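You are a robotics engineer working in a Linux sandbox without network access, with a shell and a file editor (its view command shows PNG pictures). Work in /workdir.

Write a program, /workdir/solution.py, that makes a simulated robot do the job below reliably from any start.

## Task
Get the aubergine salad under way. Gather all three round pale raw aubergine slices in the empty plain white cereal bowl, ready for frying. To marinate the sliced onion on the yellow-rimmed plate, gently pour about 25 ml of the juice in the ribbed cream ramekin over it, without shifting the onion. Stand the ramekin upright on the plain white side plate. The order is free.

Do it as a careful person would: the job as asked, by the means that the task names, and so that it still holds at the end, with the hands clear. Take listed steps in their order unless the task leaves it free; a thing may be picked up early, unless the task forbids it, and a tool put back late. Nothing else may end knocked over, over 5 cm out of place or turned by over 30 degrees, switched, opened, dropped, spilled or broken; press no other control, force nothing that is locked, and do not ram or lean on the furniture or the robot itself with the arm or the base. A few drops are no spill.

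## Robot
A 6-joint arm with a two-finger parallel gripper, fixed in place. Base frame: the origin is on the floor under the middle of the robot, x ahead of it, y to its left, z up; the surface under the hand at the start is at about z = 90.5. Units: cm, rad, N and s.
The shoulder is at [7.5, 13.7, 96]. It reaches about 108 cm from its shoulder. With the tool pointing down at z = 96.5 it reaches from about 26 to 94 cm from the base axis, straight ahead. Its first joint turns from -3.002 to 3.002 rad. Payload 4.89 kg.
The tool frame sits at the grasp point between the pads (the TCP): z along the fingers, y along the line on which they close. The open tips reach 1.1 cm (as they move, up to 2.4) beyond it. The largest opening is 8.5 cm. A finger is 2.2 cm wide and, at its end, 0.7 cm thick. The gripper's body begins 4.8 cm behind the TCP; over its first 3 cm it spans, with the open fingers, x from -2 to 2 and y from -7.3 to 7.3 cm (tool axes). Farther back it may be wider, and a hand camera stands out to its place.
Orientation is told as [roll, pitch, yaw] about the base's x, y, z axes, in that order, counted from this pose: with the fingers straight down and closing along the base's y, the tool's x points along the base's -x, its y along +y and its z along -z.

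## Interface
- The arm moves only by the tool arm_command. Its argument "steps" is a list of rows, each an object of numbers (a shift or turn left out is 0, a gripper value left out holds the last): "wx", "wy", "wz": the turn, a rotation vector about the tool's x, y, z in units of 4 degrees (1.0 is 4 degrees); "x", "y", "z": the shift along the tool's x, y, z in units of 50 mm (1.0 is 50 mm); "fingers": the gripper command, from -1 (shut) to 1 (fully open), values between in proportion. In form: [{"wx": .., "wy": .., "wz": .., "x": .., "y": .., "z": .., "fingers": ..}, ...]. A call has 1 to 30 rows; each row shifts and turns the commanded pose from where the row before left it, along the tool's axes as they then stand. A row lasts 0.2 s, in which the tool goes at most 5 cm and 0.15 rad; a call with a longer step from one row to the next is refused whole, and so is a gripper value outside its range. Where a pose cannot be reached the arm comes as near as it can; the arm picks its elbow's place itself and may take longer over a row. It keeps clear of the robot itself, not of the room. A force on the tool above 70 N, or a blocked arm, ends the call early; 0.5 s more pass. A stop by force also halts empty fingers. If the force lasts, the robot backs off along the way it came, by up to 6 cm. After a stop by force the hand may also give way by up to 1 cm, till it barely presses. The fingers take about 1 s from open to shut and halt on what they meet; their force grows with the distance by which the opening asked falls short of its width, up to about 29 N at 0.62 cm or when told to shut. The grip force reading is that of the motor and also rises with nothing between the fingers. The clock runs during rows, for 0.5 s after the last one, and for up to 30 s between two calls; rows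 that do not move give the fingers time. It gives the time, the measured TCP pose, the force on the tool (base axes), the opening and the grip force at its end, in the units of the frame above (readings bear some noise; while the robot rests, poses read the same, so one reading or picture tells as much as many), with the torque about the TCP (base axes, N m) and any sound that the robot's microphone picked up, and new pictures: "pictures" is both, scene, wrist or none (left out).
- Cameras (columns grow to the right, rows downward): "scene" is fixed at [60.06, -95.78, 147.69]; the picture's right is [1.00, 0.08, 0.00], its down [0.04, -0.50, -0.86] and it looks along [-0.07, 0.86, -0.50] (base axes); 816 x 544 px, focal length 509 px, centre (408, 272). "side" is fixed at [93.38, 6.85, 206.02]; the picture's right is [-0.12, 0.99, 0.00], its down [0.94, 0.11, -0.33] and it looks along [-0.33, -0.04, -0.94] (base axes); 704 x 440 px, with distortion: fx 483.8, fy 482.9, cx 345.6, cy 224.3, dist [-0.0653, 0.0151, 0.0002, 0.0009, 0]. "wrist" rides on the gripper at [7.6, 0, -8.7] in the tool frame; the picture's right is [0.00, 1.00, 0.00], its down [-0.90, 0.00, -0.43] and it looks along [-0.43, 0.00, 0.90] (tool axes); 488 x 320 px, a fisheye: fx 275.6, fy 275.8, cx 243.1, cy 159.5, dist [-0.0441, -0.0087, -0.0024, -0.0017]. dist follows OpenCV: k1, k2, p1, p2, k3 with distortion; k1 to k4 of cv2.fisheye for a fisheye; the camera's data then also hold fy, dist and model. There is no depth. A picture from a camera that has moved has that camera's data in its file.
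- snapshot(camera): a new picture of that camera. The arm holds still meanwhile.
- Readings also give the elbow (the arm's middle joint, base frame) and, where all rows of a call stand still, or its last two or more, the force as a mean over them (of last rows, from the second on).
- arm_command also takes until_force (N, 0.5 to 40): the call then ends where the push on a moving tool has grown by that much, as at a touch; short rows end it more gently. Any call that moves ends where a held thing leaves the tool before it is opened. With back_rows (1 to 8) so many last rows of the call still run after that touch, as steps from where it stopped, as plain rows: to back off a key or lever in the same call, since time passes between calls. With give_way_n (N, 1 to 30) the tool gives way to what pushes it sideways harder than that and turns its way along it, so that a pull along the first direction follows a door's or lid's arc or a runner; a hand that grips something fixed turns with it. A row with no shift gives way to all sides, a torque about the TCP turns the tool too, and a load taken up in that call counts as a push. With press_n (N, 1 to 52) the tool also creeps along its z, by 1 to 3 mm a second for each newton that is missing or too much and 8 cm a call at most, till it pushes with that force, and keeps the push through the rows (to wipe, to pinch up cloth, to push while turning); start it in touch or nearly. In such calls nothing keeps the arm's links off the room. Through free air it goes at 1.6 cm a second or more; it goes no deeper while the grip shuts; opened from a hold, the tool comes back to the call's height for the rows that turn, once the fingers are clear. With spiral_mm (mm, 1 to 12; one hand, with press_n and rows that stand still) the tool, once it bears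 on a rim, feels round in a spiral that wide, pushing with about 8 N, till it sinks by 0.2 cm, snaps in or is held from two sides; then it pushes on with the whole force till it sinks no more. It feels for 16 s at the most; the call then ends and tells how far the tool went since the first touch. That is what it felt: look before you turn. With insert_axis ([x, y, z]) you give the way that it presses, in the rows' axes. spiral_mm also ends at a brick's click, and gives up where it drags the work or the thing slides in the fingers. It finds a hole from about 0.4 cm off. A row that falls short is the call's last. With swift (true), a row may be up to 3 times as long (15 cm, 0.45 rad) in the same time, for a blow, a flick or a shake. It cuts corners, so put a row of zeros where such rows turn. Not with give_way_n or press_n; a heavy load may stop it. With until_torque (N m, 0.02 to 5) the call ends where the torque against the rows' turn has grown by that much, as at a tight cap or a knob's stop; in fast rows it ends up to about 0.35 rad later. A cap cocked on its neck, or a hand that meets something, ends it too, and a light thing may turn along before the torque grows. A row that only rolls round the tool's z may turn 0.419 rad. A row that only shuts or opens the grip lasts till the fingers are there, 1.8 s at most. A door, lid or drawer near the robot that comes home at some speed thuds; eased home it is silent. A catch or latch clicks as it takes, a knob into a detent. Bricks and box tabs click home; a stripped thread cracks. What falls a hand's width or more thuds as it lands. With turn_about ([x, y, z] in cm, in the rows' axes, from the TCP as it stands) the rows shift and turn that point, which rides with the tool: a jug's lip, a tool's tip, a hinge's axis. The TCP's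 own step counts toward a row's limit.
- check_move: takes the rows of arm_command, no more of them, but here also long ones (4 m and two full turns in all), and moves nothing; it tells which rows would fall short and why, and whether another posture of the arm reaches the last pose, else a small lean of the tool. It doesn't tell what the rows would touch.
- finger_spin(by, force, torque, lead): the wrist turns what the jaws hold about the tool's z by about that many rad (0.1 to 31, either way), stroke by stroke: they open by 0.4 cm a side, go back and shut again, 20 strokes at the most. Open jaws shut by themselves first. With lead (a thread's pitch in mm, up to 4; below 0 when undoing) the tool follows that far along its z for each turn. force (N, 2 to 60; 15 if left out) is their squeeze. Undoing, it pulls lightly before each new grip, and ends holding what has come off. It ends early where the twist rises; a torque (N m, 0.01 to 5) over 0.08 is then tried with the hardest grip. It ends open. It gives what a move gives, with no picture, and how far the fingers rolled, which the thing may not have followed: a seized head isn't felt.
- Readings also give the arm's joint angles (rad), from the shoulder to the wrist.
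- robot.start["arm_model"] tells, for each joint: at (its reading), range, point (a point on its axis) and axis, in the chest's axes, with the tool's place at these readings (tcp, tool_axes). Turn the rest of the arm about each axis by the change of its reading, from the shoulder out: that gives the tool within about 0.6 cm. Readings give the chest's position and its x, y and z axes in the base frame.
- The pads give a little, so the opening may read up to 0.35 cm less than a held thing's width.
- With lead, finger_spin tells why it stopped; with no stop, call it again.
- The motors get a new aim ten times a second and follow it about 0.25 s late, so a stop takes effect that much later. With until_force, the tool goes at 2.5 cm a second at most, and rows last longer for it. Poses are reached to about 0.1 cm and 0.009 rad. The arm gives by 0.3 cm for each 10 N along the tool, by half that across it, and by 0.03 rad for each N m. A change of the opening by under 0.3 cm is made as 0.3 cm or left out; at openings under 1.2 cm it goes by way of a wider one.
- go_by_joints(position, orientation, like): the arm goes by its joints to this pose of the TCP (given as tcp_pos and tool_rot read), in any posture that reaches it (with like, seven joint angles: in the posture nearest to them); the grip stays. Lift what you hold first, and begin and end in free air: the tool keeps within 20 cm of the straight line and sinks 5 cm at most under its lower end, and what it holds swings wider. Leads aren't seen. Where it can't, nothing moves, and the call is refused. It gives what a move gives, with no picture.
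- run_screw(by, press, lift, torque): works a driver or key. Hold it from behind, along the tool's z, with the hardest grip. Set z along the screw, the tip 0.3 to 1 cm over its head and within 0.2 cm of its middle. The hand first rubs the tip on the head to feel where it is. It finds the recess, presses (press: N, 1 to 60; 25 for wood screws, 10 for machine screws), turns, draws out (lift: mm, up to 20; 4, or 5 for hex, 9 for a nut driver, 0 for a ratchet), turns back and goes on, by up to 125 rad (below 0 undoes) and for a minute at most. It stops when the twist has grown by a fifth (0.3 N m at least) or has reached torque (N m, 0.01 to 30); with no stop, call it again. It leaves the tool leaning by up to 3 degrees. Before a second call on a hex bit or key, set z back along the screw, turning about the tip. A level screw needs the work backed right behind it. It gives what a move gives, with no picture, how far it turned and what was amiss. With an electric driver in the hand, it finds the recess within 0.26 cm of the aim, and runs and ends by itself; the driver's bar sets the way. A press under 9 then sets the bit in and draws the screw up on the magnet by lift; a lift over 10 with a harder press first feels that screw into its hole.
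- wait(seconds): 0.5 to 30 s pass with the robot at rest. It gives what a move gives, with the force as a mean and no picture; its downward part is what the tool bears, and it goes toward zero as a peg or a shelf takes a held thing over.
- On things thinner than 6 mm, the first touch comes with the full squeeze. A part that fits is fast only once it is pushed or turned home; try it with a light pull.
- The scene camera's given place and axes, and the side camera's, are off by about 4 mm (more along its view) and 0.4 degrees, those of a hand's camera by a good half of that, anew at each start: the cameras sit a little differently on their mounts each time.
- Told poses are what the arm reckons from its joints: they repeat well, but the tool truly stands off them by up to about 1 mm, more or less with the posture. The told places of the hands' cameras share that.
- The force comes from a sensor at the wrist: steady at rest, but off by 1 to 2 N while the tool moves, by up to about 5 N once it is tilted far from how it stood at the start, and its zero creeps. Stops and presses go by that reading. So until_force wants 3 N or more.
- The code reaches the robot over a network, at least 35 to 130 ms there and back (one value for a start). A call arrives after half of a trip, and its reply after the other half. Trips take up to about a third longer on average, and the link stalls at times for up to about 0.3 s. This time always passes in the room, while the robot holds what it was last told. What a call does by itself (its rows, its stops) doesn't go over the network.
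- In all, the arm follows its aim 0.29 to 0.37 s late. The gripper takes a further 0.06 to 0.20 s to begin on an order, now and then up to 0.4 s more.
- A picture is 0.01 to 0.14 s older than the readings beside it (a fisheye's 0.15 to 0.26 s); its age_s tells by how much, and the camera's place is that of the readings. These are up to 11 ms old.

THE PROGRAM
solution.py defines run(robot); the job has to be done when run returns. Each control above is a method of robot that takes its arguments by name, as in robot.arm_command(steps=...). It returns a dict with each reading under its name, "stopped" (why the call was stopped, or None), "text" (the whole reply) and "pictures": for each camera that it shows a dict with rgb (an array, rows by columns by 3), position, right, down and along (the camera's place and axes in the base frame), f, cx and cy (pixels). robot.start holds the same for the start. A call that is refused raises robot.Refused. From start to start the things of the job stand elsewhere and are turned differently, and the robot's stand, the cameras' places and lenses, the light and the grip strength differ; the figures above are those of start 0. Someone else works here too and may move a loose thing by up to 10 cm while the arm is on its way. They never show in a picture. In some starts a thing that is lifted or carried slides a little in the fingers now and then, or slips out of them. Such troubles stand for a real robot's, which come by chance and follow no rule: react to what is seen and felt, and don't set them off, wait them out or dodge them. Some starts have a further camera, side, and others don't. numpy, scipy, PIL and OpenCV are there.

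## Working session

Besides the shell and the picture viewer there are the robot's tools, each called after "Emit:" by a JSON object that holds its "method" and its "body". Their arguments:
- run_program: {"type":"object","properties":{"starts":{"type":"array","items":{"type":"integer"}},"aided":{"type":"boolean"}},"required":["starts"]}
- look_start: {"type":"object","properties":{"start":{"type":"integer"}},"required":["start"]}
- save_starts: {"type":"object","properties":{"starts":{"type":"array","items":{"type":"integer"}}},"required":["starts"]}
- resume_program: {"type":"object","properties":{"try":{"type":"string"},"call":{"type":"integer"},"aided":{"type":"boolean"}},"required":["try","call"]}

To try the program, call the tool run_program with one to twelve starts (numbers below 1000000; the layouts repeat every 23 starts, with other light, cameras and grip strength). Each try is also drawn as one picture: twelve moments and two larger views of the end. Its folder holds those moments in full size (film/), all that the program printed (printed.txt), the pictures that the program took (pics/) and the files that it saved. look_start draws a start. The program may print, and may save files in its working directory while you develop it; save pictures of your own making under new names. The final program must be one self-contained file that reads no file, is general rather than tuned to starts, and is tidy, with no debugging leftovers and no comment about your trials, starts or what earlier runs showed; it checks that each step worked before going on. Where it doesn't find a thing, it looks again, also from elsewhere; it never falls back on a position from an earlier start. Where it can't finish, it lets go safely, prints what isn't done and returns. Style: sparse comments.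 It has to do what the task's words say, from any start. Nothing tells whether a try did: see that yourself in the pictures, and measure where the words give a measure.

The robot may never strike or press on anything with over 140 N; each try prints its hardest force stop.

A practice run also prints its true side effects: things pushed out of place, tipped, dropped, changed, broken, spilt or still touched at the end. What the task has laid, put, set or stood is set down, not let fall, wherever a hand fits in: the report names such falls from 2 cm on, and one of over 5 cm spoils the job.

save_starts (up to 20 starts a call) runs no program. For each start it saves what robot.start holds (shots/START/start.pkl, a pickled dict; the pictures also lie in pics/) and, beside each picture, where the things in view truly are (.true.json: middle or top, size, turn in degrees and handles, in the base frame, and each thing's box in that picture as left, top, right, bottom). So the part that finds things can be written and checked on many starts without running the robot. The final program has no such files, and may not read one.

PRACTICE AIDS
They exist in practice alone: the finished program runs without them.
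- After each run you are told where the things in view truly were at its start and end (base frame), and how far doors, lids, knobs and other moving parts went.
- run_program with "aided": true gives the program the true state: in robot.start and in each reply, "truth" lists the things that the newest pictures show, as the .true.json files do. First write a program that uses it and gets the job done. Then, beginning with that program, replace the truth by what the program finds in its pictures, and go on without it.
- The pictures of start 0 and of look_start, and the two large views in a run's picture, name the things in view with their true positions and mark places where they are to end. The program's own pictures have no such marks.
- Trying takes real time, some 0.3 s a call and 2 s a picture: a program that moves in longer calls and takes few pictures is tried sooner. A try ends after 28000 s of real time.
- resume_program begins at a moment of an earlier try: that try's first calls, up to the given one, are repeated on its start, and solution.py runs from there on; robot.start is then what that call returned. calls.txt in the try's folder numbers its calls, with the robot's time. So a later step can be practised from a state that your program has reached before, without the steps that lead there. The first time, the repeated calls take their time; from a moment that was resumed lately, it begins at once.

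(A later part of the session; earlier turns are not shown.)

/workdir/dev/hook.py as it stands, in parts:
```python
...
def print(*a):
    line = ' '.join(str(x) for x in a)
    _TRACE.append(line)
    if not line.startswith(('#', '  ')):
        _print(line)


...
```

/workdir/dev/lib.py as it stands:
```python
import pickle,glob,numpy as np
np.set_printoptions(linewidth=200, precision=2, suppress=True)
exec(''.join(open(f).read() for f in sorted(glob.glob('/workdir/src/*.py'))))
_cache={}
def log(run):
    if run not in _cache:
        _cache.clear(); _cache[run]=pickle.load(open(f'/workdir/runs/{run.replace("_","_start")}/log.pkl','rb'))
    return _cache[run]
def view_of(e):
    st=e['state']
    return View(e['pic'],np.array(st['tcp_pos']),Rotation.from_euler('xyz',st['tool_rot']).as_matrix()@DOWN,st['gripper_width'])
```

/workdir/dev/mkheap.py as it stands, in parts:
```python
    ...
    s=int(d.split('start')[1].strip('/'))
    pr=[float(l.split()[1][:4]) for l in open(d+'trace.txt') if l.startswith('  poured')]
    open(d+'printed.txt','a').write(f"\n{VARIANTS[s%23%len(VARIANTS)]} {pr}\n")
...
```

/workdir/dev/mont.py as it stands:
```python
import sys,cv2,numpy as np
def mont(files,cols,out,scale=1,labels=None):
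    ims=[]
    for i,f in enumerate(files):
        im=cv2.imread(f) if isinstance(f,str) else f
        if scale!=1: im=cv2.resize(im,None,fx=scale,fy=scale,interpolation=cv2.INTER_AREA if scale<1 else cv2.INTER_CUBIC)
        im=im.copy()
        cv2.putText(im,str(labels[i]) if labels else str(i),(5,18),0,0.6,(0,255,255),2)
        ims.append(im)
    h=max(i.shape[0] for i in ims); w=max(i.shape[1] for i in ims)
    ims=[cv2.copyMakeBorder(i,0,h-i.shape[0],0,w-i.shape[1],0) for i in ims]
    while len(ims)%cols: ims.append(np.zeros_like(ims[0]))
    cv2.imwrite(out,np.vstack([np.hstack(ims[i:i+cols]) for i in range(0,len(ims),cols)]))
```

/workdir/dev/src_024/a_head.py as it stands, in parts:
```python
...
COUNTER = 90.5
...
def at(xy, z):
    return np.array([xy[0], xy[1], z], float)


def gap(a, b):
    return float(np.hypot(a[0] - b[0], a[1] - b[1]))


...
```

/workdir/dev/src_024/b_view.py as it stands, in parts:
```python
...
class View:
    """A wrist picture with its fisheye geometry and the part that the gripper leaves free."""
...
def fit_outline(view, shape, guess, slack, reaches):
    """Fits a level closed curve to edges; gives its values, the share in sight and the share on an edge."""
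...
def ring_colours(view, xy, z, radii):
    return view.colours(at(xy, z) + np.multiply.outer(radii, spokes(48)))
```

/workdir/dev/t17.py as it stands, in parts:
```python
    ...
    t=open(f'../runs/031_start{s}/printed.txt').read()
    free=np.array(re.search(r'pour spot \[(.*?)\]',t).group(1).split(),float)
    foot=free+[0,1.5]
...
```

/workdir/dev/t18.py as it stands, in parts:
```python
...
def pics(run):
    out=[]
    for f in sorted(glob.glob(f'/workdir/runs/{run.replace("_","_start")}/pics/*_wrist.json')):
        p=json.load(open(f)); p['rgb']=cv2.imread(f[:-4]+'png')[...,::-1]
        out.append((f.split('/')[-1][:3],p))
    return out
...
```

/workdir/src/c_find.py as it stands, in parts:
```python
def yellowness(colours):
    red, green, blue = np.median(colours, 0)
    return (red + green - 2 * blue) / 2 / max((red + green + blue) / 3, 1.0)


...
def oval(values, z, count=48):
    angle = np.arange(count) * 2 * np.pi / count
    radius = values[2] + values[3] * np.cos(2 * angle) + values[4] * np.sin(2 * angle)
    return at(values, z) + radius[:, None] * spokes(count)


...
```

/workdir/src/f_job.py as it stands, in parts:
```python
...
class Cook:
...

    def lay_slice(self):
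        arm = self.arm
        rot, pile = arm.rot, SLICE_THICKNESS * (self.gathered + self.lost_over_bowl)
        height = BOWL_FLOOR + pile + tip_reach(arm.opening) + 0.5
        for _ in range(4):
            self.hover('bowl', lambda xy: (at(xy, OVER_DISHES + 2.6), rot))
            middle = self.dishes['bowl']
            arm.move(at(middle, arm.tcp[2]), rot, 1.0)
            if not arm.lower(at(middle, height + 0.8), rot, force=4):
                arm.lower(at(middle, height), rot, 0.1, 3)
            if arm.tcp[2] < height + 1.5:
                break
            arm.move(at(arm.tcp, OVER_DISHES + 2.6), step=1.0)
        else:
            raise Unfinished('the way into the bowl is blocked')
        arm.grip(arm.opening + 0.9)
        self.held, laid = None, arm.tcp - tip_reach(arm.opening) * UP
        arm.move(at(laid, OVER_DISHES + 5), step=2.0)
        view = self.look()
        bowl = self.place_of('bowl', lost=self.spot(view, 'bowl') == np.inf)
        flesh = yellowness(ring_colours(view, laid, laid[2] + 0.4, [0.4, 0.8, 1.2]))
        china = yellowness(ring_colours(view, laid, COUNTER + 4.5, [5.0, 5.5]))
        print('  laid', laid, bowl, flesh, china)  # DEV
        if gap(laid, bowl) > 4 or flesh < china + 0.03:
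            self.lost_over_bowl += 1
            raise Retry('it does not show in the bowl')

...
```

```bash
cd /workdir/runs; ls 027_start2003 027_start291357; for s in 2003 13577 35791 291357; do echo == $s; cat 027_start$s/printed.txt | head -20; done; grep -rl -i "tipped" 027_* | head; cat 027_start291357/calls.txt | sed -n 1,140p | cut -c1-120
```

```text
027_start2003:
calls.txt
film
film.png
pics
printed.txt
solution.py

027_start291357:
calls.txt
film
film.png
pics
printed.txt
solution.py
== 2003
A slice: it does not show in the bowl; looking again.
A slice was lost over the bowl, and none is left on the counter.
The ramekin slid in the fingers; taking it anew.
2 slices laid in the bowl, 26.0 ml of juice poured.
== 13577
3 slices laid in the bowl, 26.9 ml of juice poured.
== 35791
3 slices laid in the bowl, 23.8 ml of juice poured.
== 291357
A slice: it is not where it was; looking again.
A slice: it is not where it was; looking again.
A slice: it slipped out of the fingers; looking again.
A slice: there is no room for the fingers; looking again.
A slice: there is no room for the fingers; looking again.
A slice: there is no room for the fingers; looking again.
A slice: there is no room for the fingers; looking again.
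A slice: there is no room for the fingers; looking again.
A slice: there is no room for the fingers; looking again.
A slice: there is no room for the fingers; looking again.
A slice: there is no room for the fingers; looking again.
A slice: there is no room for the fingers; looking again.
A slice: there is no room for the fingers; looking again.
A slice: there is no room for the fingers; looking again.
Not done: the slices are not all in the bowl (only 1 of them were laid in).
1 slices laid in the bowl, 23.8 ml of juice poured.
1 2.1 s arm_command
2 3.2 s wait
3 3.2 s snapshot
4 7.3 s arm_command
5 8.4 s wait
6 8.5 s snapshot
7 13.4 s arm_command
8 14.4 s wait
9 14.5 s snapshot
10 19.5 s arm_command
11 20.6 s wait
12 20.6 s snapshot
13 21.9 s arm_command
14 25.6 s arm_command
15 26.7 s wait
16 26.7 s snapshot
17 28.3 s arm_command
18 30.6 s arm_command
19 33.7 s arm_command
20 34.8 s wait
21 34.9 s snapshot
22 40.7 s arm_command
23 41.7 s wait
24 41.8 s snapshot
25 46.0 s arm_command
26 47.1 s wait
27 47.2 s snapshot
28 51.2 s arm_command
29 52.3 s wait
30 52.5 s snapshot
31 53.9 s arm_command
32 57.6 s arm_command
33 58.7 s wait
34 58.8 s snapshot
35 60.0 s arm_command
36 62.1 s arm_command
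37 63.8 s arm_command
38 64.8 s wait
39 65.9 s wait
40 67.0 s wait
41 68.1 s wait
42 69.8 s arm_command
43 71.9 s arm_command
44 75.4 s arm_command
45 76.5 s wait
46 76.5 s snapshot
47 77.8 s arm_command
48 81.3 s arm_command
49 83.6 s arm_command
50 85.1 s arm_command
51 87.4 s arm_command
52 88.5 s wait
53 88.6 s snapshot
54 92.6 s arm_command
55 93.7 s wait
56 93.8 s snapshot
57 95.4 s arm_command
58 99.1 s arm_command
59 100.2 s wait
60 100.2 s snapshot
61 101.4 s arm_command
62 103.7 s arm_command
63 105.4 s arm_command
64 106.5 s wait
65 107.6 s wait
66 108.6 s wait
67 109.7 s wait
68 111.4 s arm_command
69 113.6 s arm_command
70 118.3 s arm_command
71 119.4 s wait
72 119.4 s snapshot
73 121.0 s arm_command
74 122.1 s arm_command
75 124.0 s arm_command
76 125.0 s wait
77 125.1 s snapshot
78 128.1 s arm_command
79 129.2 s wait
80 129.3 s snapshot
81 132.9 s arm_command
82 133.9 s wait
83 134.0 s snapshot
84 137.9 s arm_command
85 139.0 s wait
86 139.1 s snapshot
87 145.9 s arm_command
88 146.9 s wait
89 147.0 s snapshot
90 151.0 s arm_command
91 152.1 s wait
92 152.2 s snapshot
93 155.8 s arm_command
94 156.8 s wait
95 156.9 s snapshot
96 161.2 s arm_command
97 162.3 s wait
98 162.4 s snapshot
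99 166.1 s arm_command
100 167.2 s wait
101 167.3 s snapshot
102 170.6 s arm_command
103 171.7 s wait
104 171.8 s snapshot
105 175.6 s arm_command
106 176.7 s wait
107 176.7 s snapshot
108 179.1 s arm_command
109 180.2 s wait
110 180.2 s snapshot
111 183.3 s arm_command
112 184.4 s wait
113 184.5 s snapshot
114 188.9 s arm_command
115 190.0 s wait
116 190.1 s snapshot
117 194.3 s arm_command
118 195.4 s wait
119 195.5 s snapshot
120 202.6 s arm_command
121 203.7 s wait
122 203.8 s snapshot
123 208.1 s arm_command
124 209.2 s wait
125 209.2 s snapshot
126 213.0 s arm_command
127 214.1 s wait
128 214.2 s snapshot
129 218.3 s arm_command
130 219.4 s wait
131 219.4 s snapshot
132 223.5 s arm_command
133 224.7 s wait
134 224.7 s snapshot
135 228.3 s arm_command
136 229.4 s wait
137 229.4 s snapshot
138 233.2 s arm_command
139 234.2 s wait
140 234.3 s snapshot
```

```bash
cd /workdir; cat dev/t18.py; ls runs/027_start291357/pics | head -60; ls runs/027_start2003/pics | head -50; cat dev/pick.py
```

```text
from lib import *
from mont import mont
import sys,json
def pics(run):
    out=[]
    for f in sorted(glob.glob(f'/workdir/runs/{run.replace("_","_start")}/pics/*_wrist.json')):
        p=json.load(open(f)); p['rgb']=cv2.imread(f[:-4]+'png')[...,::-1]
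        out.append((f.split('/')[-1][:3],p))
    return out
def plan(p,plate,xr=(-9,8),yr=(-9,9),cell=0.045,z=91.9):
    x,y=np.meshgrid(np.arange(*xr,cell),np.arange(*yr,cell),indexing='ij')
    P=np.stack([x+plate[0],y+plate[1],0*x+z],-1)
    v=View(p,np.zeros(3),DOWN,1.0)
    return cv2.remap(p['rgb'][...,::-1].copy(),np.float32(v.project(P)),None,cv2.INTER_CUBIC)
if __name__=='__main__':
    ims=[];lab=[]
    for run,plate in (('027_13577',(77.8,7.8)),('027_35791',(77.8,2.8)),('027_2003',(82.8,2.8))):
        near=[(n,p) for n,p in pics(run) if gap(p['position'],plate)<22 and p['position'][2]<115 and p['position'][0]>plate[0]-12]
        print(run,[n for n,_ in near])
        pick=[near[i] for i in np.linspace(1,len(near)-1,5).round().astype(int)]
        for n,p in pick: ims.append(plan(p,plate)); lab.append(run[4:]+' '+n)
    mont(ims,5,'/workdir/dev/a.png',1.0,lab)
000_scene.json
000_scene.png
000_side.json
000_side.png
000_wrist.json
000_wrist.png
003_wrist.json
003_wrist.png
007_wrist.json
007_wrist.png
011_wrist.json
011_wrist.png
015_wrist.json
015_wrist.png
020_wrist.json
020_wrist.png
026_wrist.json
026_wrist.png
030_wrist.json
030_wrist.png
034_wrist.json
034_wrist.png
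038_wrist.json
038_wrist.png
043_wrist.json
043_wrist.png
058_wrist.json
058_wrist.png
067_wrist.json
067_wrist.png
071_wrist.json
071_wrist.png
076_wrist.json
076_wrist.png
091_wrist.json
091_wrist.png
097_wrist.json
097_wrist.png
100_wrist.json
100_wrist.png
104_wrist.json
104_wrist.png
107_wrist.json
107_wrist.png
111_wrist.json
111_wrist.png
114_wrist.json
114_wrist.png
118_wrist.json
118_wrist.png
121_wrist.json
121_wrist.png
125_wrist.json
125_wrist.png
128_wrist.json
128_wrist.png
132_wrist.json
132_wrist.png
135_wrist.json
135_wrist.png
000_scene.json
000_scene.png
000_side.json
000_side.png
000_wrist.json
000_wrist.png
003_wrist.json
003_wrist.png
007_wrist.json
007_wrist.png
011_wrist.json
011_wrist.png
015_wrist.json
015_wrist.png
020_wrist.json
020_wrist.png
042_wrist.json
042_wrist.png
051_wrist.json
051_wrist.png
055_wrist.json
055_wrist.png
060_wrist.json
060_wrist.png
082_wrist.json
082_wrist.png
091_wrist.json
091_wrist.png
095_wrist.json
095_wrist.png
100_wrist.json
100_wrist.png
114_wrist.json
114_wrist.png
122_wrist.json
122_wrist.png
126_wrist.json
126_wrist.png
129_wrist.json
129_wrist.png
133_wrist.json
133_wrist.png
136_wrist.json
136_wrist.png
140_wrist.json
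140_wrist.png
143_wrist.json
143_wrist.png
147_wrist.json
147_wrist.png
import sys,pickle; sys.path.insert(0,'/workdir/dev')
from mont import mont
ims=[];lab=[]
for a in sys.argv[3:]:
    d,idx=a.split(':'); L=pickle.load(open(f'/workdir/runs/{d.replace("_","_start")}/log.pkl','rb'))
    for i in idx.split(','):
        ims.append(L[int(i)]['pic']['rgb'][...,::-1]); lab.append(f'{d} {i} {L[int(i)]["tag"]}')
mont(ims,int(sys.argv[1]),'/workdir/dev/a.png',float(sys.argv[2]),lab)
```

```bash
cd /workdir/dev; python3 - <<'EOF'
from mont import mont
import cv2
ims=[];lab=[]
for run,ns in (('027_start2003',['051','055','091','095','114','122','126','129']),('027_start291357',['091','097','100','104'])):
    for n in ns:
        ims.append(cv2.imread(f'/workdir/runs/{run}/pics/{n}_wrist.png')); lab.append(run[9:]+' '+n)
mont(ims,4,'a.png',0.9,lab)
EOF
```

```text
(no output)
```

View /workdir/dev/a.png

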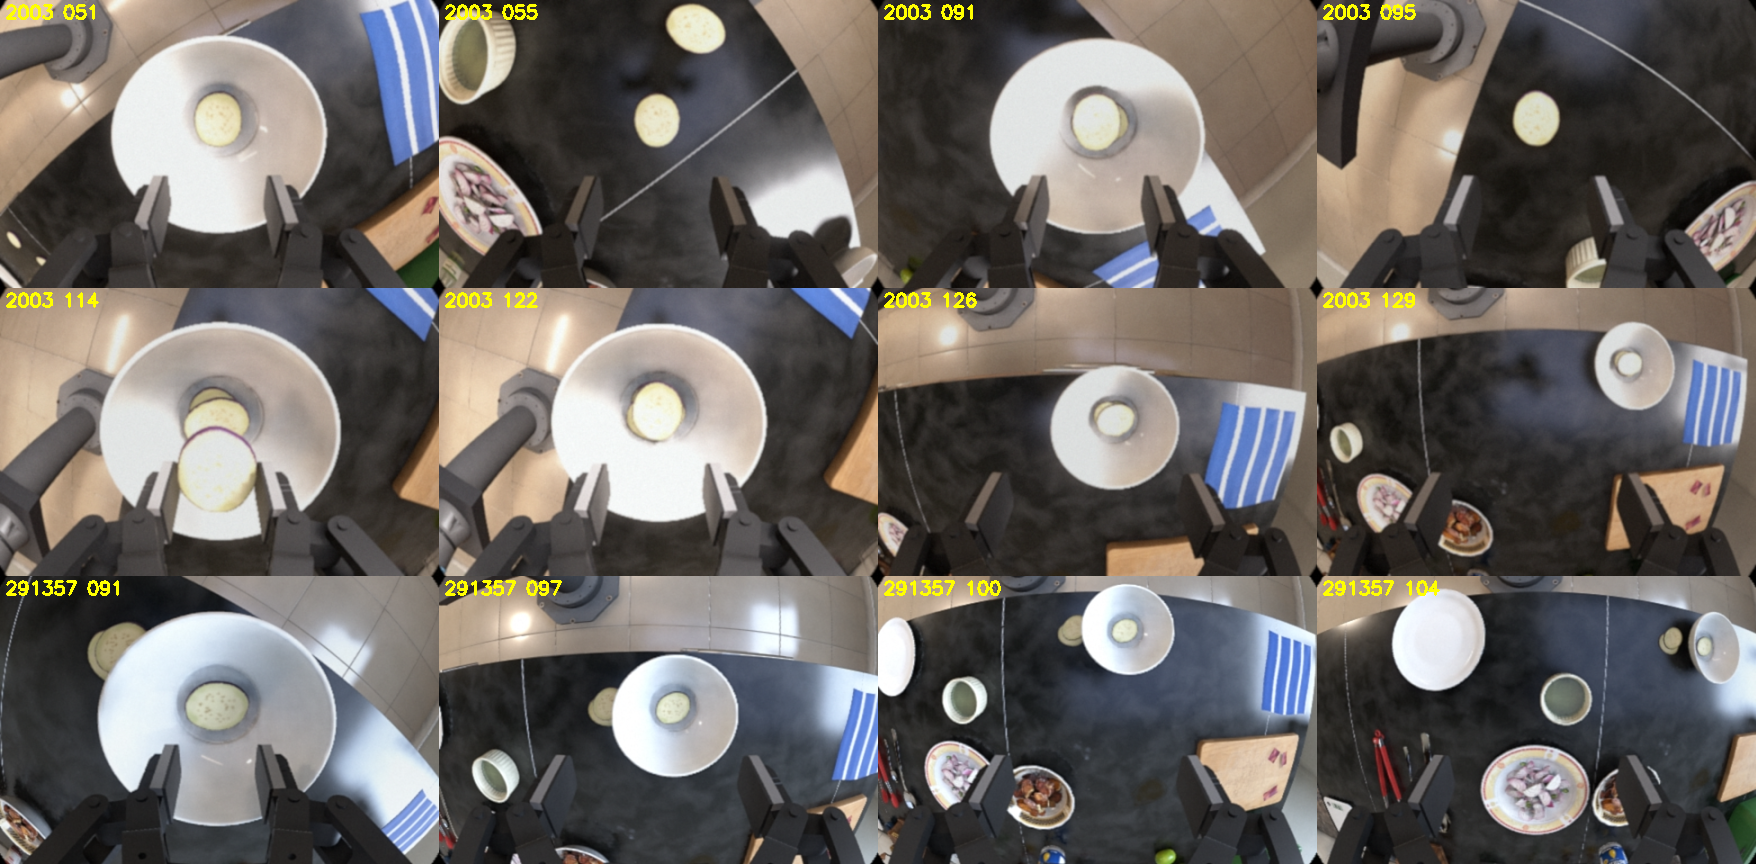

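```bash
cd /workdir; python3 - <<'EOF'
import pickle,glob,json,numpy as np
np.set_printoptions(precision=1,suppress=True,linewidth=200)
s=pickle.load(open('shots/0/start.pkl','rb'))
print(s['arm_model'])
for k in range(23):
    T={}
    for f in glob.glob(f'shots/{k}/pics/*.true.json'):
        j=json.load(open(f)); j=j if isinstance(j,list) else j.get('things',j)
        for t in j:
            if t['name'] in('cereal bowl','side plate','ramekin','yellow-rimmed plate'): T[t['name']]=t['centre'][:2]
            if 'aubergine' in t['name'] and 'slice' in t['name'] and t['centre'][2]<91.2: T[str(t['centre'][:2])]=t['centre'][:2]
    b=np.array(T.get('cereal bowl',[0,0]))
    print(k,b,'ram',T.get('ramekin'),'sp',T.get('side plate'),'op',T.get('yellow-rimmed plate'),[ (v,round(float(np.hypot(*(v-b))),1)) for n,v in T.items() if n[0]=='['])
EOF
```

```text
{'at': [-0.11065, -0.11956, 0.0, 1.31214, 1.19258, 1.57045, -0.11048], 'range': [[-2.96706, 2.96706], [-1.65806, 1.95477], [0.0, 0.0], [0.03491, 2.86234], [-1.15192, 4.76475], [-2.96706, 2.96706], [-3.05433, 3.05433]], 'point': [[6.0, 0.0, 0.0], [7.52, 13.72, 0.0], [7.52, 13.72, 0.0], [1.04, 1.25, 42.2], [37.25, -2.77, 56.67], [38.65, 9.86, 56.67], [48.59, 8.76, 46.67]], 'axis': [[0.0, 0.0, 1.0], [0.1104, 0.9939, 0.0], [0.0, 0.0, 0.0], [0.1104, 0.9939, 0.0], [-0.1104, -0.9939, 0.0], [-0.9939, 0.1104, 0.0], [0.0001, 0.0003, -1.0]], 'slides': [False, False, False, False, False, False, False], 'tcp': [48.59, 8.76, 32.47], 'tool_axes': [[-1.0, 0.0, -0.0001], [0.0, 1.0, 0.0003], [0.0001, 0.0003, -1.0]]}
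0 [52.8 42.7] ram [58.5, 21.8] sp [54.1, -40.0] op [82.8, 2.8] [([46.2, 21.0], 22.7), ([64.9, 11.7], 33.3), ([46.7, 6.7], 36.5)]
1 [62.  41.8] ram [43.1, 4.1] sp [49.7, -24.1] op [77.8, 2.8] [([54.2, 20.2], 23.0), ([43.9, 29.5], 21.9), ([39.6, 15.6], 34.5)]
2 [48.1 57. ] ram [63.3, -6.8] sp [53.8, -28.6] op [82.8, 2.8] [([47.7, 7.6], 49.4), ([55.8, 11.5], 46.1), ([44.9, 32.0], 25.2)]
3 [57.9 41.4] ram [45.0, 0.4] sp [49.2, -35.6] op [77.8, 2.8] [([39.6, 28.0], 22.7), ([58.1, 4.4], 37.0), ([42.8, 16.9], 28.8)]
4 [58.7 35.8] ram [55.4, 2.2] sp [49.8, -33.0] op [82.8, 2.8] [([60.6, 12.9], 23.0), ([44.4, 6.0], 33.1), ([62.5, 21.8], 14.5)]
5 [55.7 46.8] ram [57.3, -0.1] sp [52.8, -36.8] op [82.8, 2.8] [([62.9, 24.1], 23.8), ([51.5, 28.6], 18.7), ([51.3, 13.1], 34.0)]
6 [52.6 43.8] ram [58.5, 0.2] sp [55.7, -20.6] op [82.8, -2.2] [([60.1, 22.4], 22.7), ([67.4, 23.3], 25.3), ([45.5, 23.0], 22.0)]
7 [58.3 46.6] ram [52.0, 9.2] sp [51.5, -35.3] op [77.8, 7.8] [([60.6, 24.3], 22.4), ([45.0, 25.1], 25.3), ([48.3, 33.5], 16.5)]
8 [65.9 43.9] ram [59.2, -1.6] sp [56.9, -38.0] op [82.8, 2.8] [([49.2, 35.3], 18.8), ([46.1, 0.0], 48.2), ([48.3, 11.2], 37.1)]
9 [45.2 45.4] ram [45.3, 5.8] sp [50.5, -27.4] op [77.8, 7.8] [([40.9, 29.3], 16.7), ([57.3, 18.7], 29.3), ([59.7, 39.8], 15.5)]
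10 [47.1 44. ] ram [47.2, -19.2] sp [50.2, -38.4] op [77.8, -2.2] [([54.6, 16.8], 28.2), ([50.2, 8.8], 35.3), ([43.8, 18.1], 26.1)]
11 [56.4 40.2] ram [43.9, 1.3] sp [46.9, -24.2] op [77.8, 2.8] [([60.6, 9.7], 30.8), ([61.4, 22.6], 18.3), ([46.3, 25.0], 18.2)]
12 [67.1 38. ] ram [69.3, -9.2] sp [61.2, -34.3] op [87.8, -2.2] [([60.6, 16.2], 22.7), ([50.4, 24.8], 21.3), ([51.4, 0.9], 40.3)]
13 [59.4 45.9] ram [50.3, -0.2] sp [59.5, -35.0] op [87.8, 2.8] [([50.7, 10.1], 36.8), ([68.6, 26.6], 21.4), ([58.5, 18.5], 27.4)]
14 [54.2 38.3] ram [51.3, 3.5] sp [55.5, -33.0] op [82.8, 2.8] [([58.6, 24.0], 15.0), ([48.6, 14.4], 24.5), ([45.6, 22.2], 18.3)]
15 [52.2 50.7] ram [63.2, -7.4] sp [52.9, -28.4] op [82.8, -2.2] [([47.5, 31.9], 19.4), ([62.2, 26.3], 26.4), ([52.3, 18.8], 31.9)]
16 [44.7 45. ] ram [56.9, 13.3] sp [45.3, -11.1] op [77.8, 7.8] [([43.9, 17.3], 27.7), ([42.7, 7.1], 38.0), ([51.6, 30.8], 15.8)]
17 [62.4 53.5] ram [68.5, 9.0] sp [58.8, -38.8] op [87.8, 2.8] [([70.8, 27.3], 27.5), ([49.6, 11.1], 44.3), ([52.8, -1.5], 55.8)]
18 [60.8 47.5] ram [52.5, -6.0] sp [58.2, -30.1] op [87.8, -2.2] [([69.4, 20.3], 28.5), ([62.9, -12.2], 59.7), ([49.7, 9.6], 39.5)]
19 [53.2 42.7] ram [45.2, 11.5] sp [49.6, -26.6] op [77.8, 7.8] [([59.8, 11.9], 31.5), ([62.2, 22.1], 22.5), ([38.9, 40.8], 14.4)]
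20 [46.7 60.3] ram [43.7, 1.0] sp [46.5, -22.8] op [77.8, 2.8] [([40.1, 33.0], 28.1), ([46.8, 11.5], 48.8), ([61.4, 17.9], 44.9)]
21 [59.9 49.3] ram [46.4, 9.4] sp [54.8, -26.5] op [82.8, 2.8] [([56.2, 27.3], 22.3), ([61.2, 11.7], 37.6), ([60.5, 36.2], 13.1)]
22 [48.6 42.3] ram [49.8, -5.7] sp [52.0, -42.9] op [77.8, -2.2] [([57.0, 18.8], 25.0), ([47.2, 5.0], 37.3), ([47.9, 12.8], 29.5)]
```

```bash
cd /workdir/dev; cat > t21.py <<'EOF'
from lib import *
import re,sys
from t18 import pics
def green(c):
    r,g,b=np.median(c,0); return (2*g-r-b)/2/max((r+g+b)/3,1)
rows=[]
for d in sorted(glob.glob('/workdir/runs/02[0-6]_*/log.pkl')+glob.glob('/workdir/runs/019_*/log.pkl')):
    L=pickle.load(open(d,'rb')); tr=open(d.replace('log.pkl','trace.txt')).read().split('\n')
    last=None
    for l in tr:
        m=re.match(r'#\d+ pic (\d+) (.*)',l)
        if m and 'lay_slice' in m[2] and 'survey' not in m[2]: last=int(m[1])
        if l.startswith('  laid'):
            laid=np.array([float(x) for x in re.search(r'\[(.*?)\]',l)[1].split()])
            v=view_of(L[last])
            f=ring_colours(v,laid,laid[2]+0.4,[0.4,0.8,1.2]); c=ring_colours(v,laid,COUNTER+4.5,[5,5.5]); fl=ring_colours(v,laid,COUNTER+0.7,[3.0,3.2])
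            rows.append((green(f)-green(c),yellowness(f)-yellowness(c),green(fl)-green(c),yellowness(fl)-yellowness(c),d.split('/')[-2],last))
rows.sort()
for r in rows[:12]: print(np.round(r[:4],3),r[4:])
R=np.array([r[:4] for r in rows]); print(len(R)); print(np.round(np.percentile(R,[0,5,50,95,100],axis=0),3))
for n,p in pics('027_2003'):
    if n in('051','091','122'):
        ax=np.array([p['right'],p['down'],p['along']]); rot=ax.T@np.array([[0,1,0],[-.9,0,-.43],[-.43,0,.9]]); tcp=np.array(p['position'])-rot@[7.6,0,-8.7]
        v=View(p,tcp,rot,5.0); laid=at(tcp,92.3)
        f=ring_colours(v,laid,laid[2]+0.4,[0.4,0.8,1.2]); c=ring_colours(v,laid,COUNTER+4.5,[5,5.5])
        print(n,np.median(f,0),np.median(c,0),green(f)-green(c),yellowness(f)-yellowness(c))
EOF
python3 t21.py
```

```text
[-0.    0.12 -0.01 -0.04] ('019_start50', 10)
[ 0.01  0.13 -0.   -0.06] ('023_start50', 14)
[ 0.01  0.13 -0.01 -0.05] ('023_start50', 10)
[ 0.01  0.06  0.01 -0.06] ('026_start71', 15)
[ 0.01  0.13 -0.   -0.06] ('019_start50', 14)
[ 0.03  0.09 -0.04 -0.09] ('024_start62', 6)
[ 0.03  0.12 -0.   -0.06] ('019_start40', 10)
[ 0.03  0.13 -0.   -0.02] ('026_start71', 6)
[ 0.03  0.1  -0.06 -0.17] ('024_start62', 14)
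[ 0.03  0.11 -0.04 -0.12] ('024_start62', 10)
[ 0.03  0.15 -0.   -0.  ] ('023_start43', 6)
[ 0.04  0.16 -0.01 -0.03] ('026_start71', 10)
141
[[-0.    0.05 -0.06 -0.17]
 [ 0.03  0.1  -0.03 -0.12]
 [ 0.07  0.16 -0.01 -0.06]
 [ 0.09  0.2   0.02 -0.  ]
 [ 0.11  0.21  0.04  0.01]]
051 [236.22 232.56 202.14] [224.03 217.13 212.93] 0.06601173 0.10911775
091 [225.09 226.83 213.75] [220.14 216.8  212.17] 0.030414945 0.025908874
122 [244.51 247.05 235.56] [224.37 214.23 206.41] 0.034319784 -0.017780669
```

```bash
cd /workdir/dev; cat > t21.py <<'EOF'
from lib import *
import re,sys
from t18 import pics
def meas(v,laid):
    z=laid[2]+0.1
    vals,seen,sharp=fit_outline(v,lambda q:oval(q,z),[*laid[:2],2.32,0,0],np.array([2,2,.2,.5,.5]),(9,3))
    f=ring_colours(v,laid,laid[2]+0.4,[0.4,0.8,1.2]); c=ring_colours(v,laid,COUNTER+4.5,[5,5.5])
    return sharp,seen,vals[2],gap(vals,laid),yellowness(f)-yellowness(c)
rows=[];neg=[]
for d in sorted(glob.glob('/workdir/runs/02[0-6]_*/log.pkl')+glob.glob('/workdir/runs/019_*/log.pkl')):
    L=pickle.load(open(d,'rb')); tr=open(d.replace('log.pkl','trace.txt')).read().split('\n')
    last=None;first=True
    for l in tr:
        m=re.match(r'#\d+ pic (\d+) (.*)',l)
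        if m and 'lay_slice' in m[2] and 'survey' not in m[2]: last=int(m[1])
        if l.startswith('  laid'):
            laid=np.array([float(x) for x in re.search(r'\[(.*?)\]',l)[1].split()])
            rows.append((*meas(view_of(L[last]),laid),d.split('/')[-2],last))
            if first:
                for i,e in enumerate(L[:last-1]):
                    v=view_of(e)
                    if gap(v.eye,laid)<14 and 'lay' not in e['who'] and len(ring_colours(v,laid,laid[2]+0.4,[0.4,0.8,1.2]))>100: neg.append((*meas(v,laid),d.split('/')[-2],i))
            first=False
rows.sort()
for r in rows[:12]: print(np.round(r[:5],3),r[5:])
R=np.array([r[:5] for r in rows]); print(len(R)); print(np.round(np.percentile(R,[0,5,50,95,100],axis=0),3))
R=np.array([r[:5] for r in neg]); print(len(R)); print(np.round(np.percentile(R,[0,5,50,95,100],axis=0),3))
for n,p in pics('027_2003'):
    if n in('051','091','122'):
        ax=np.array([p['right'],p['down'],p['along']]); rot=ax.T@np.array([[0,1,0],[-.9,0,-.43],[-.43,0,.9]]); tcp=np.array(p['position'])-rot@[7.6,0,-8.7]
        v=View(p,tcp,rot,5.0); laid=at(tcp,91.7+0.6*['051','091','122'].index(n))
        print(n,np.round(meas(v,laid),2))
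EOF
python3 t21.py
```

```text
[0.62 1.   2.17 0.16 0.18] ('019_start44', 65)
[0.65 1.   2.32 0.07 0.15] ('023_start40', 14)
[0.67 1.   2.34 0.11 0.15] ('023_start45', 17)
[0.67 1.   2.45 0.2  0.12] ('019_start48', 18)
[0.69 1.   2.31 0.18 0.12] ('019_start40', 17)
[0.75 1.   2.23 0.05 0.16] ('024_start54', 15)
[0.77 1.   2.54 0.2  0.16] ('023_start48', 17)
[0.79 1.   2.23 0.19 0.17] ('026_start66', 15)
[0.83 1.   2.31 0.12 0.18] ('026_start1001', 10)
[0.85 1.   2.2  0.12 0.18] ('024_start57', 14)
[0.88 1.   2.17 0.04 0.07] ('024_start63', 14)
[0.88 1.   2.23 0.1  0.17] ('026_start74', 10)
141
[[0.62 1.   2.01 0.02 0.05]
 [0.79 1.   2.09 0.04 0.1 ]
 [1.   1.   2.18 0.17 0.16]
 [1.   1.   2.26 0.32 0.2 ]
 [1.   1.   2.54 0.41 0.21]]
33
[[ 0.    0.    2.08  0.   -0.11]
 [ 0.    0.    2.11  0.   -0.07]
 [ 0.    0.    2.32  0.   -0.01]
 [ 1.    1.    2.53  0.44  0.18]
 [ 1.    1.    3.5   0.61  0.19]]
051 [1.   1.   2.22 0.08 0.12]
091 [1.   1.   2.27 0.15 0.03]
122 [ 0.79  1.    2.38  0.28 -0.03]
```

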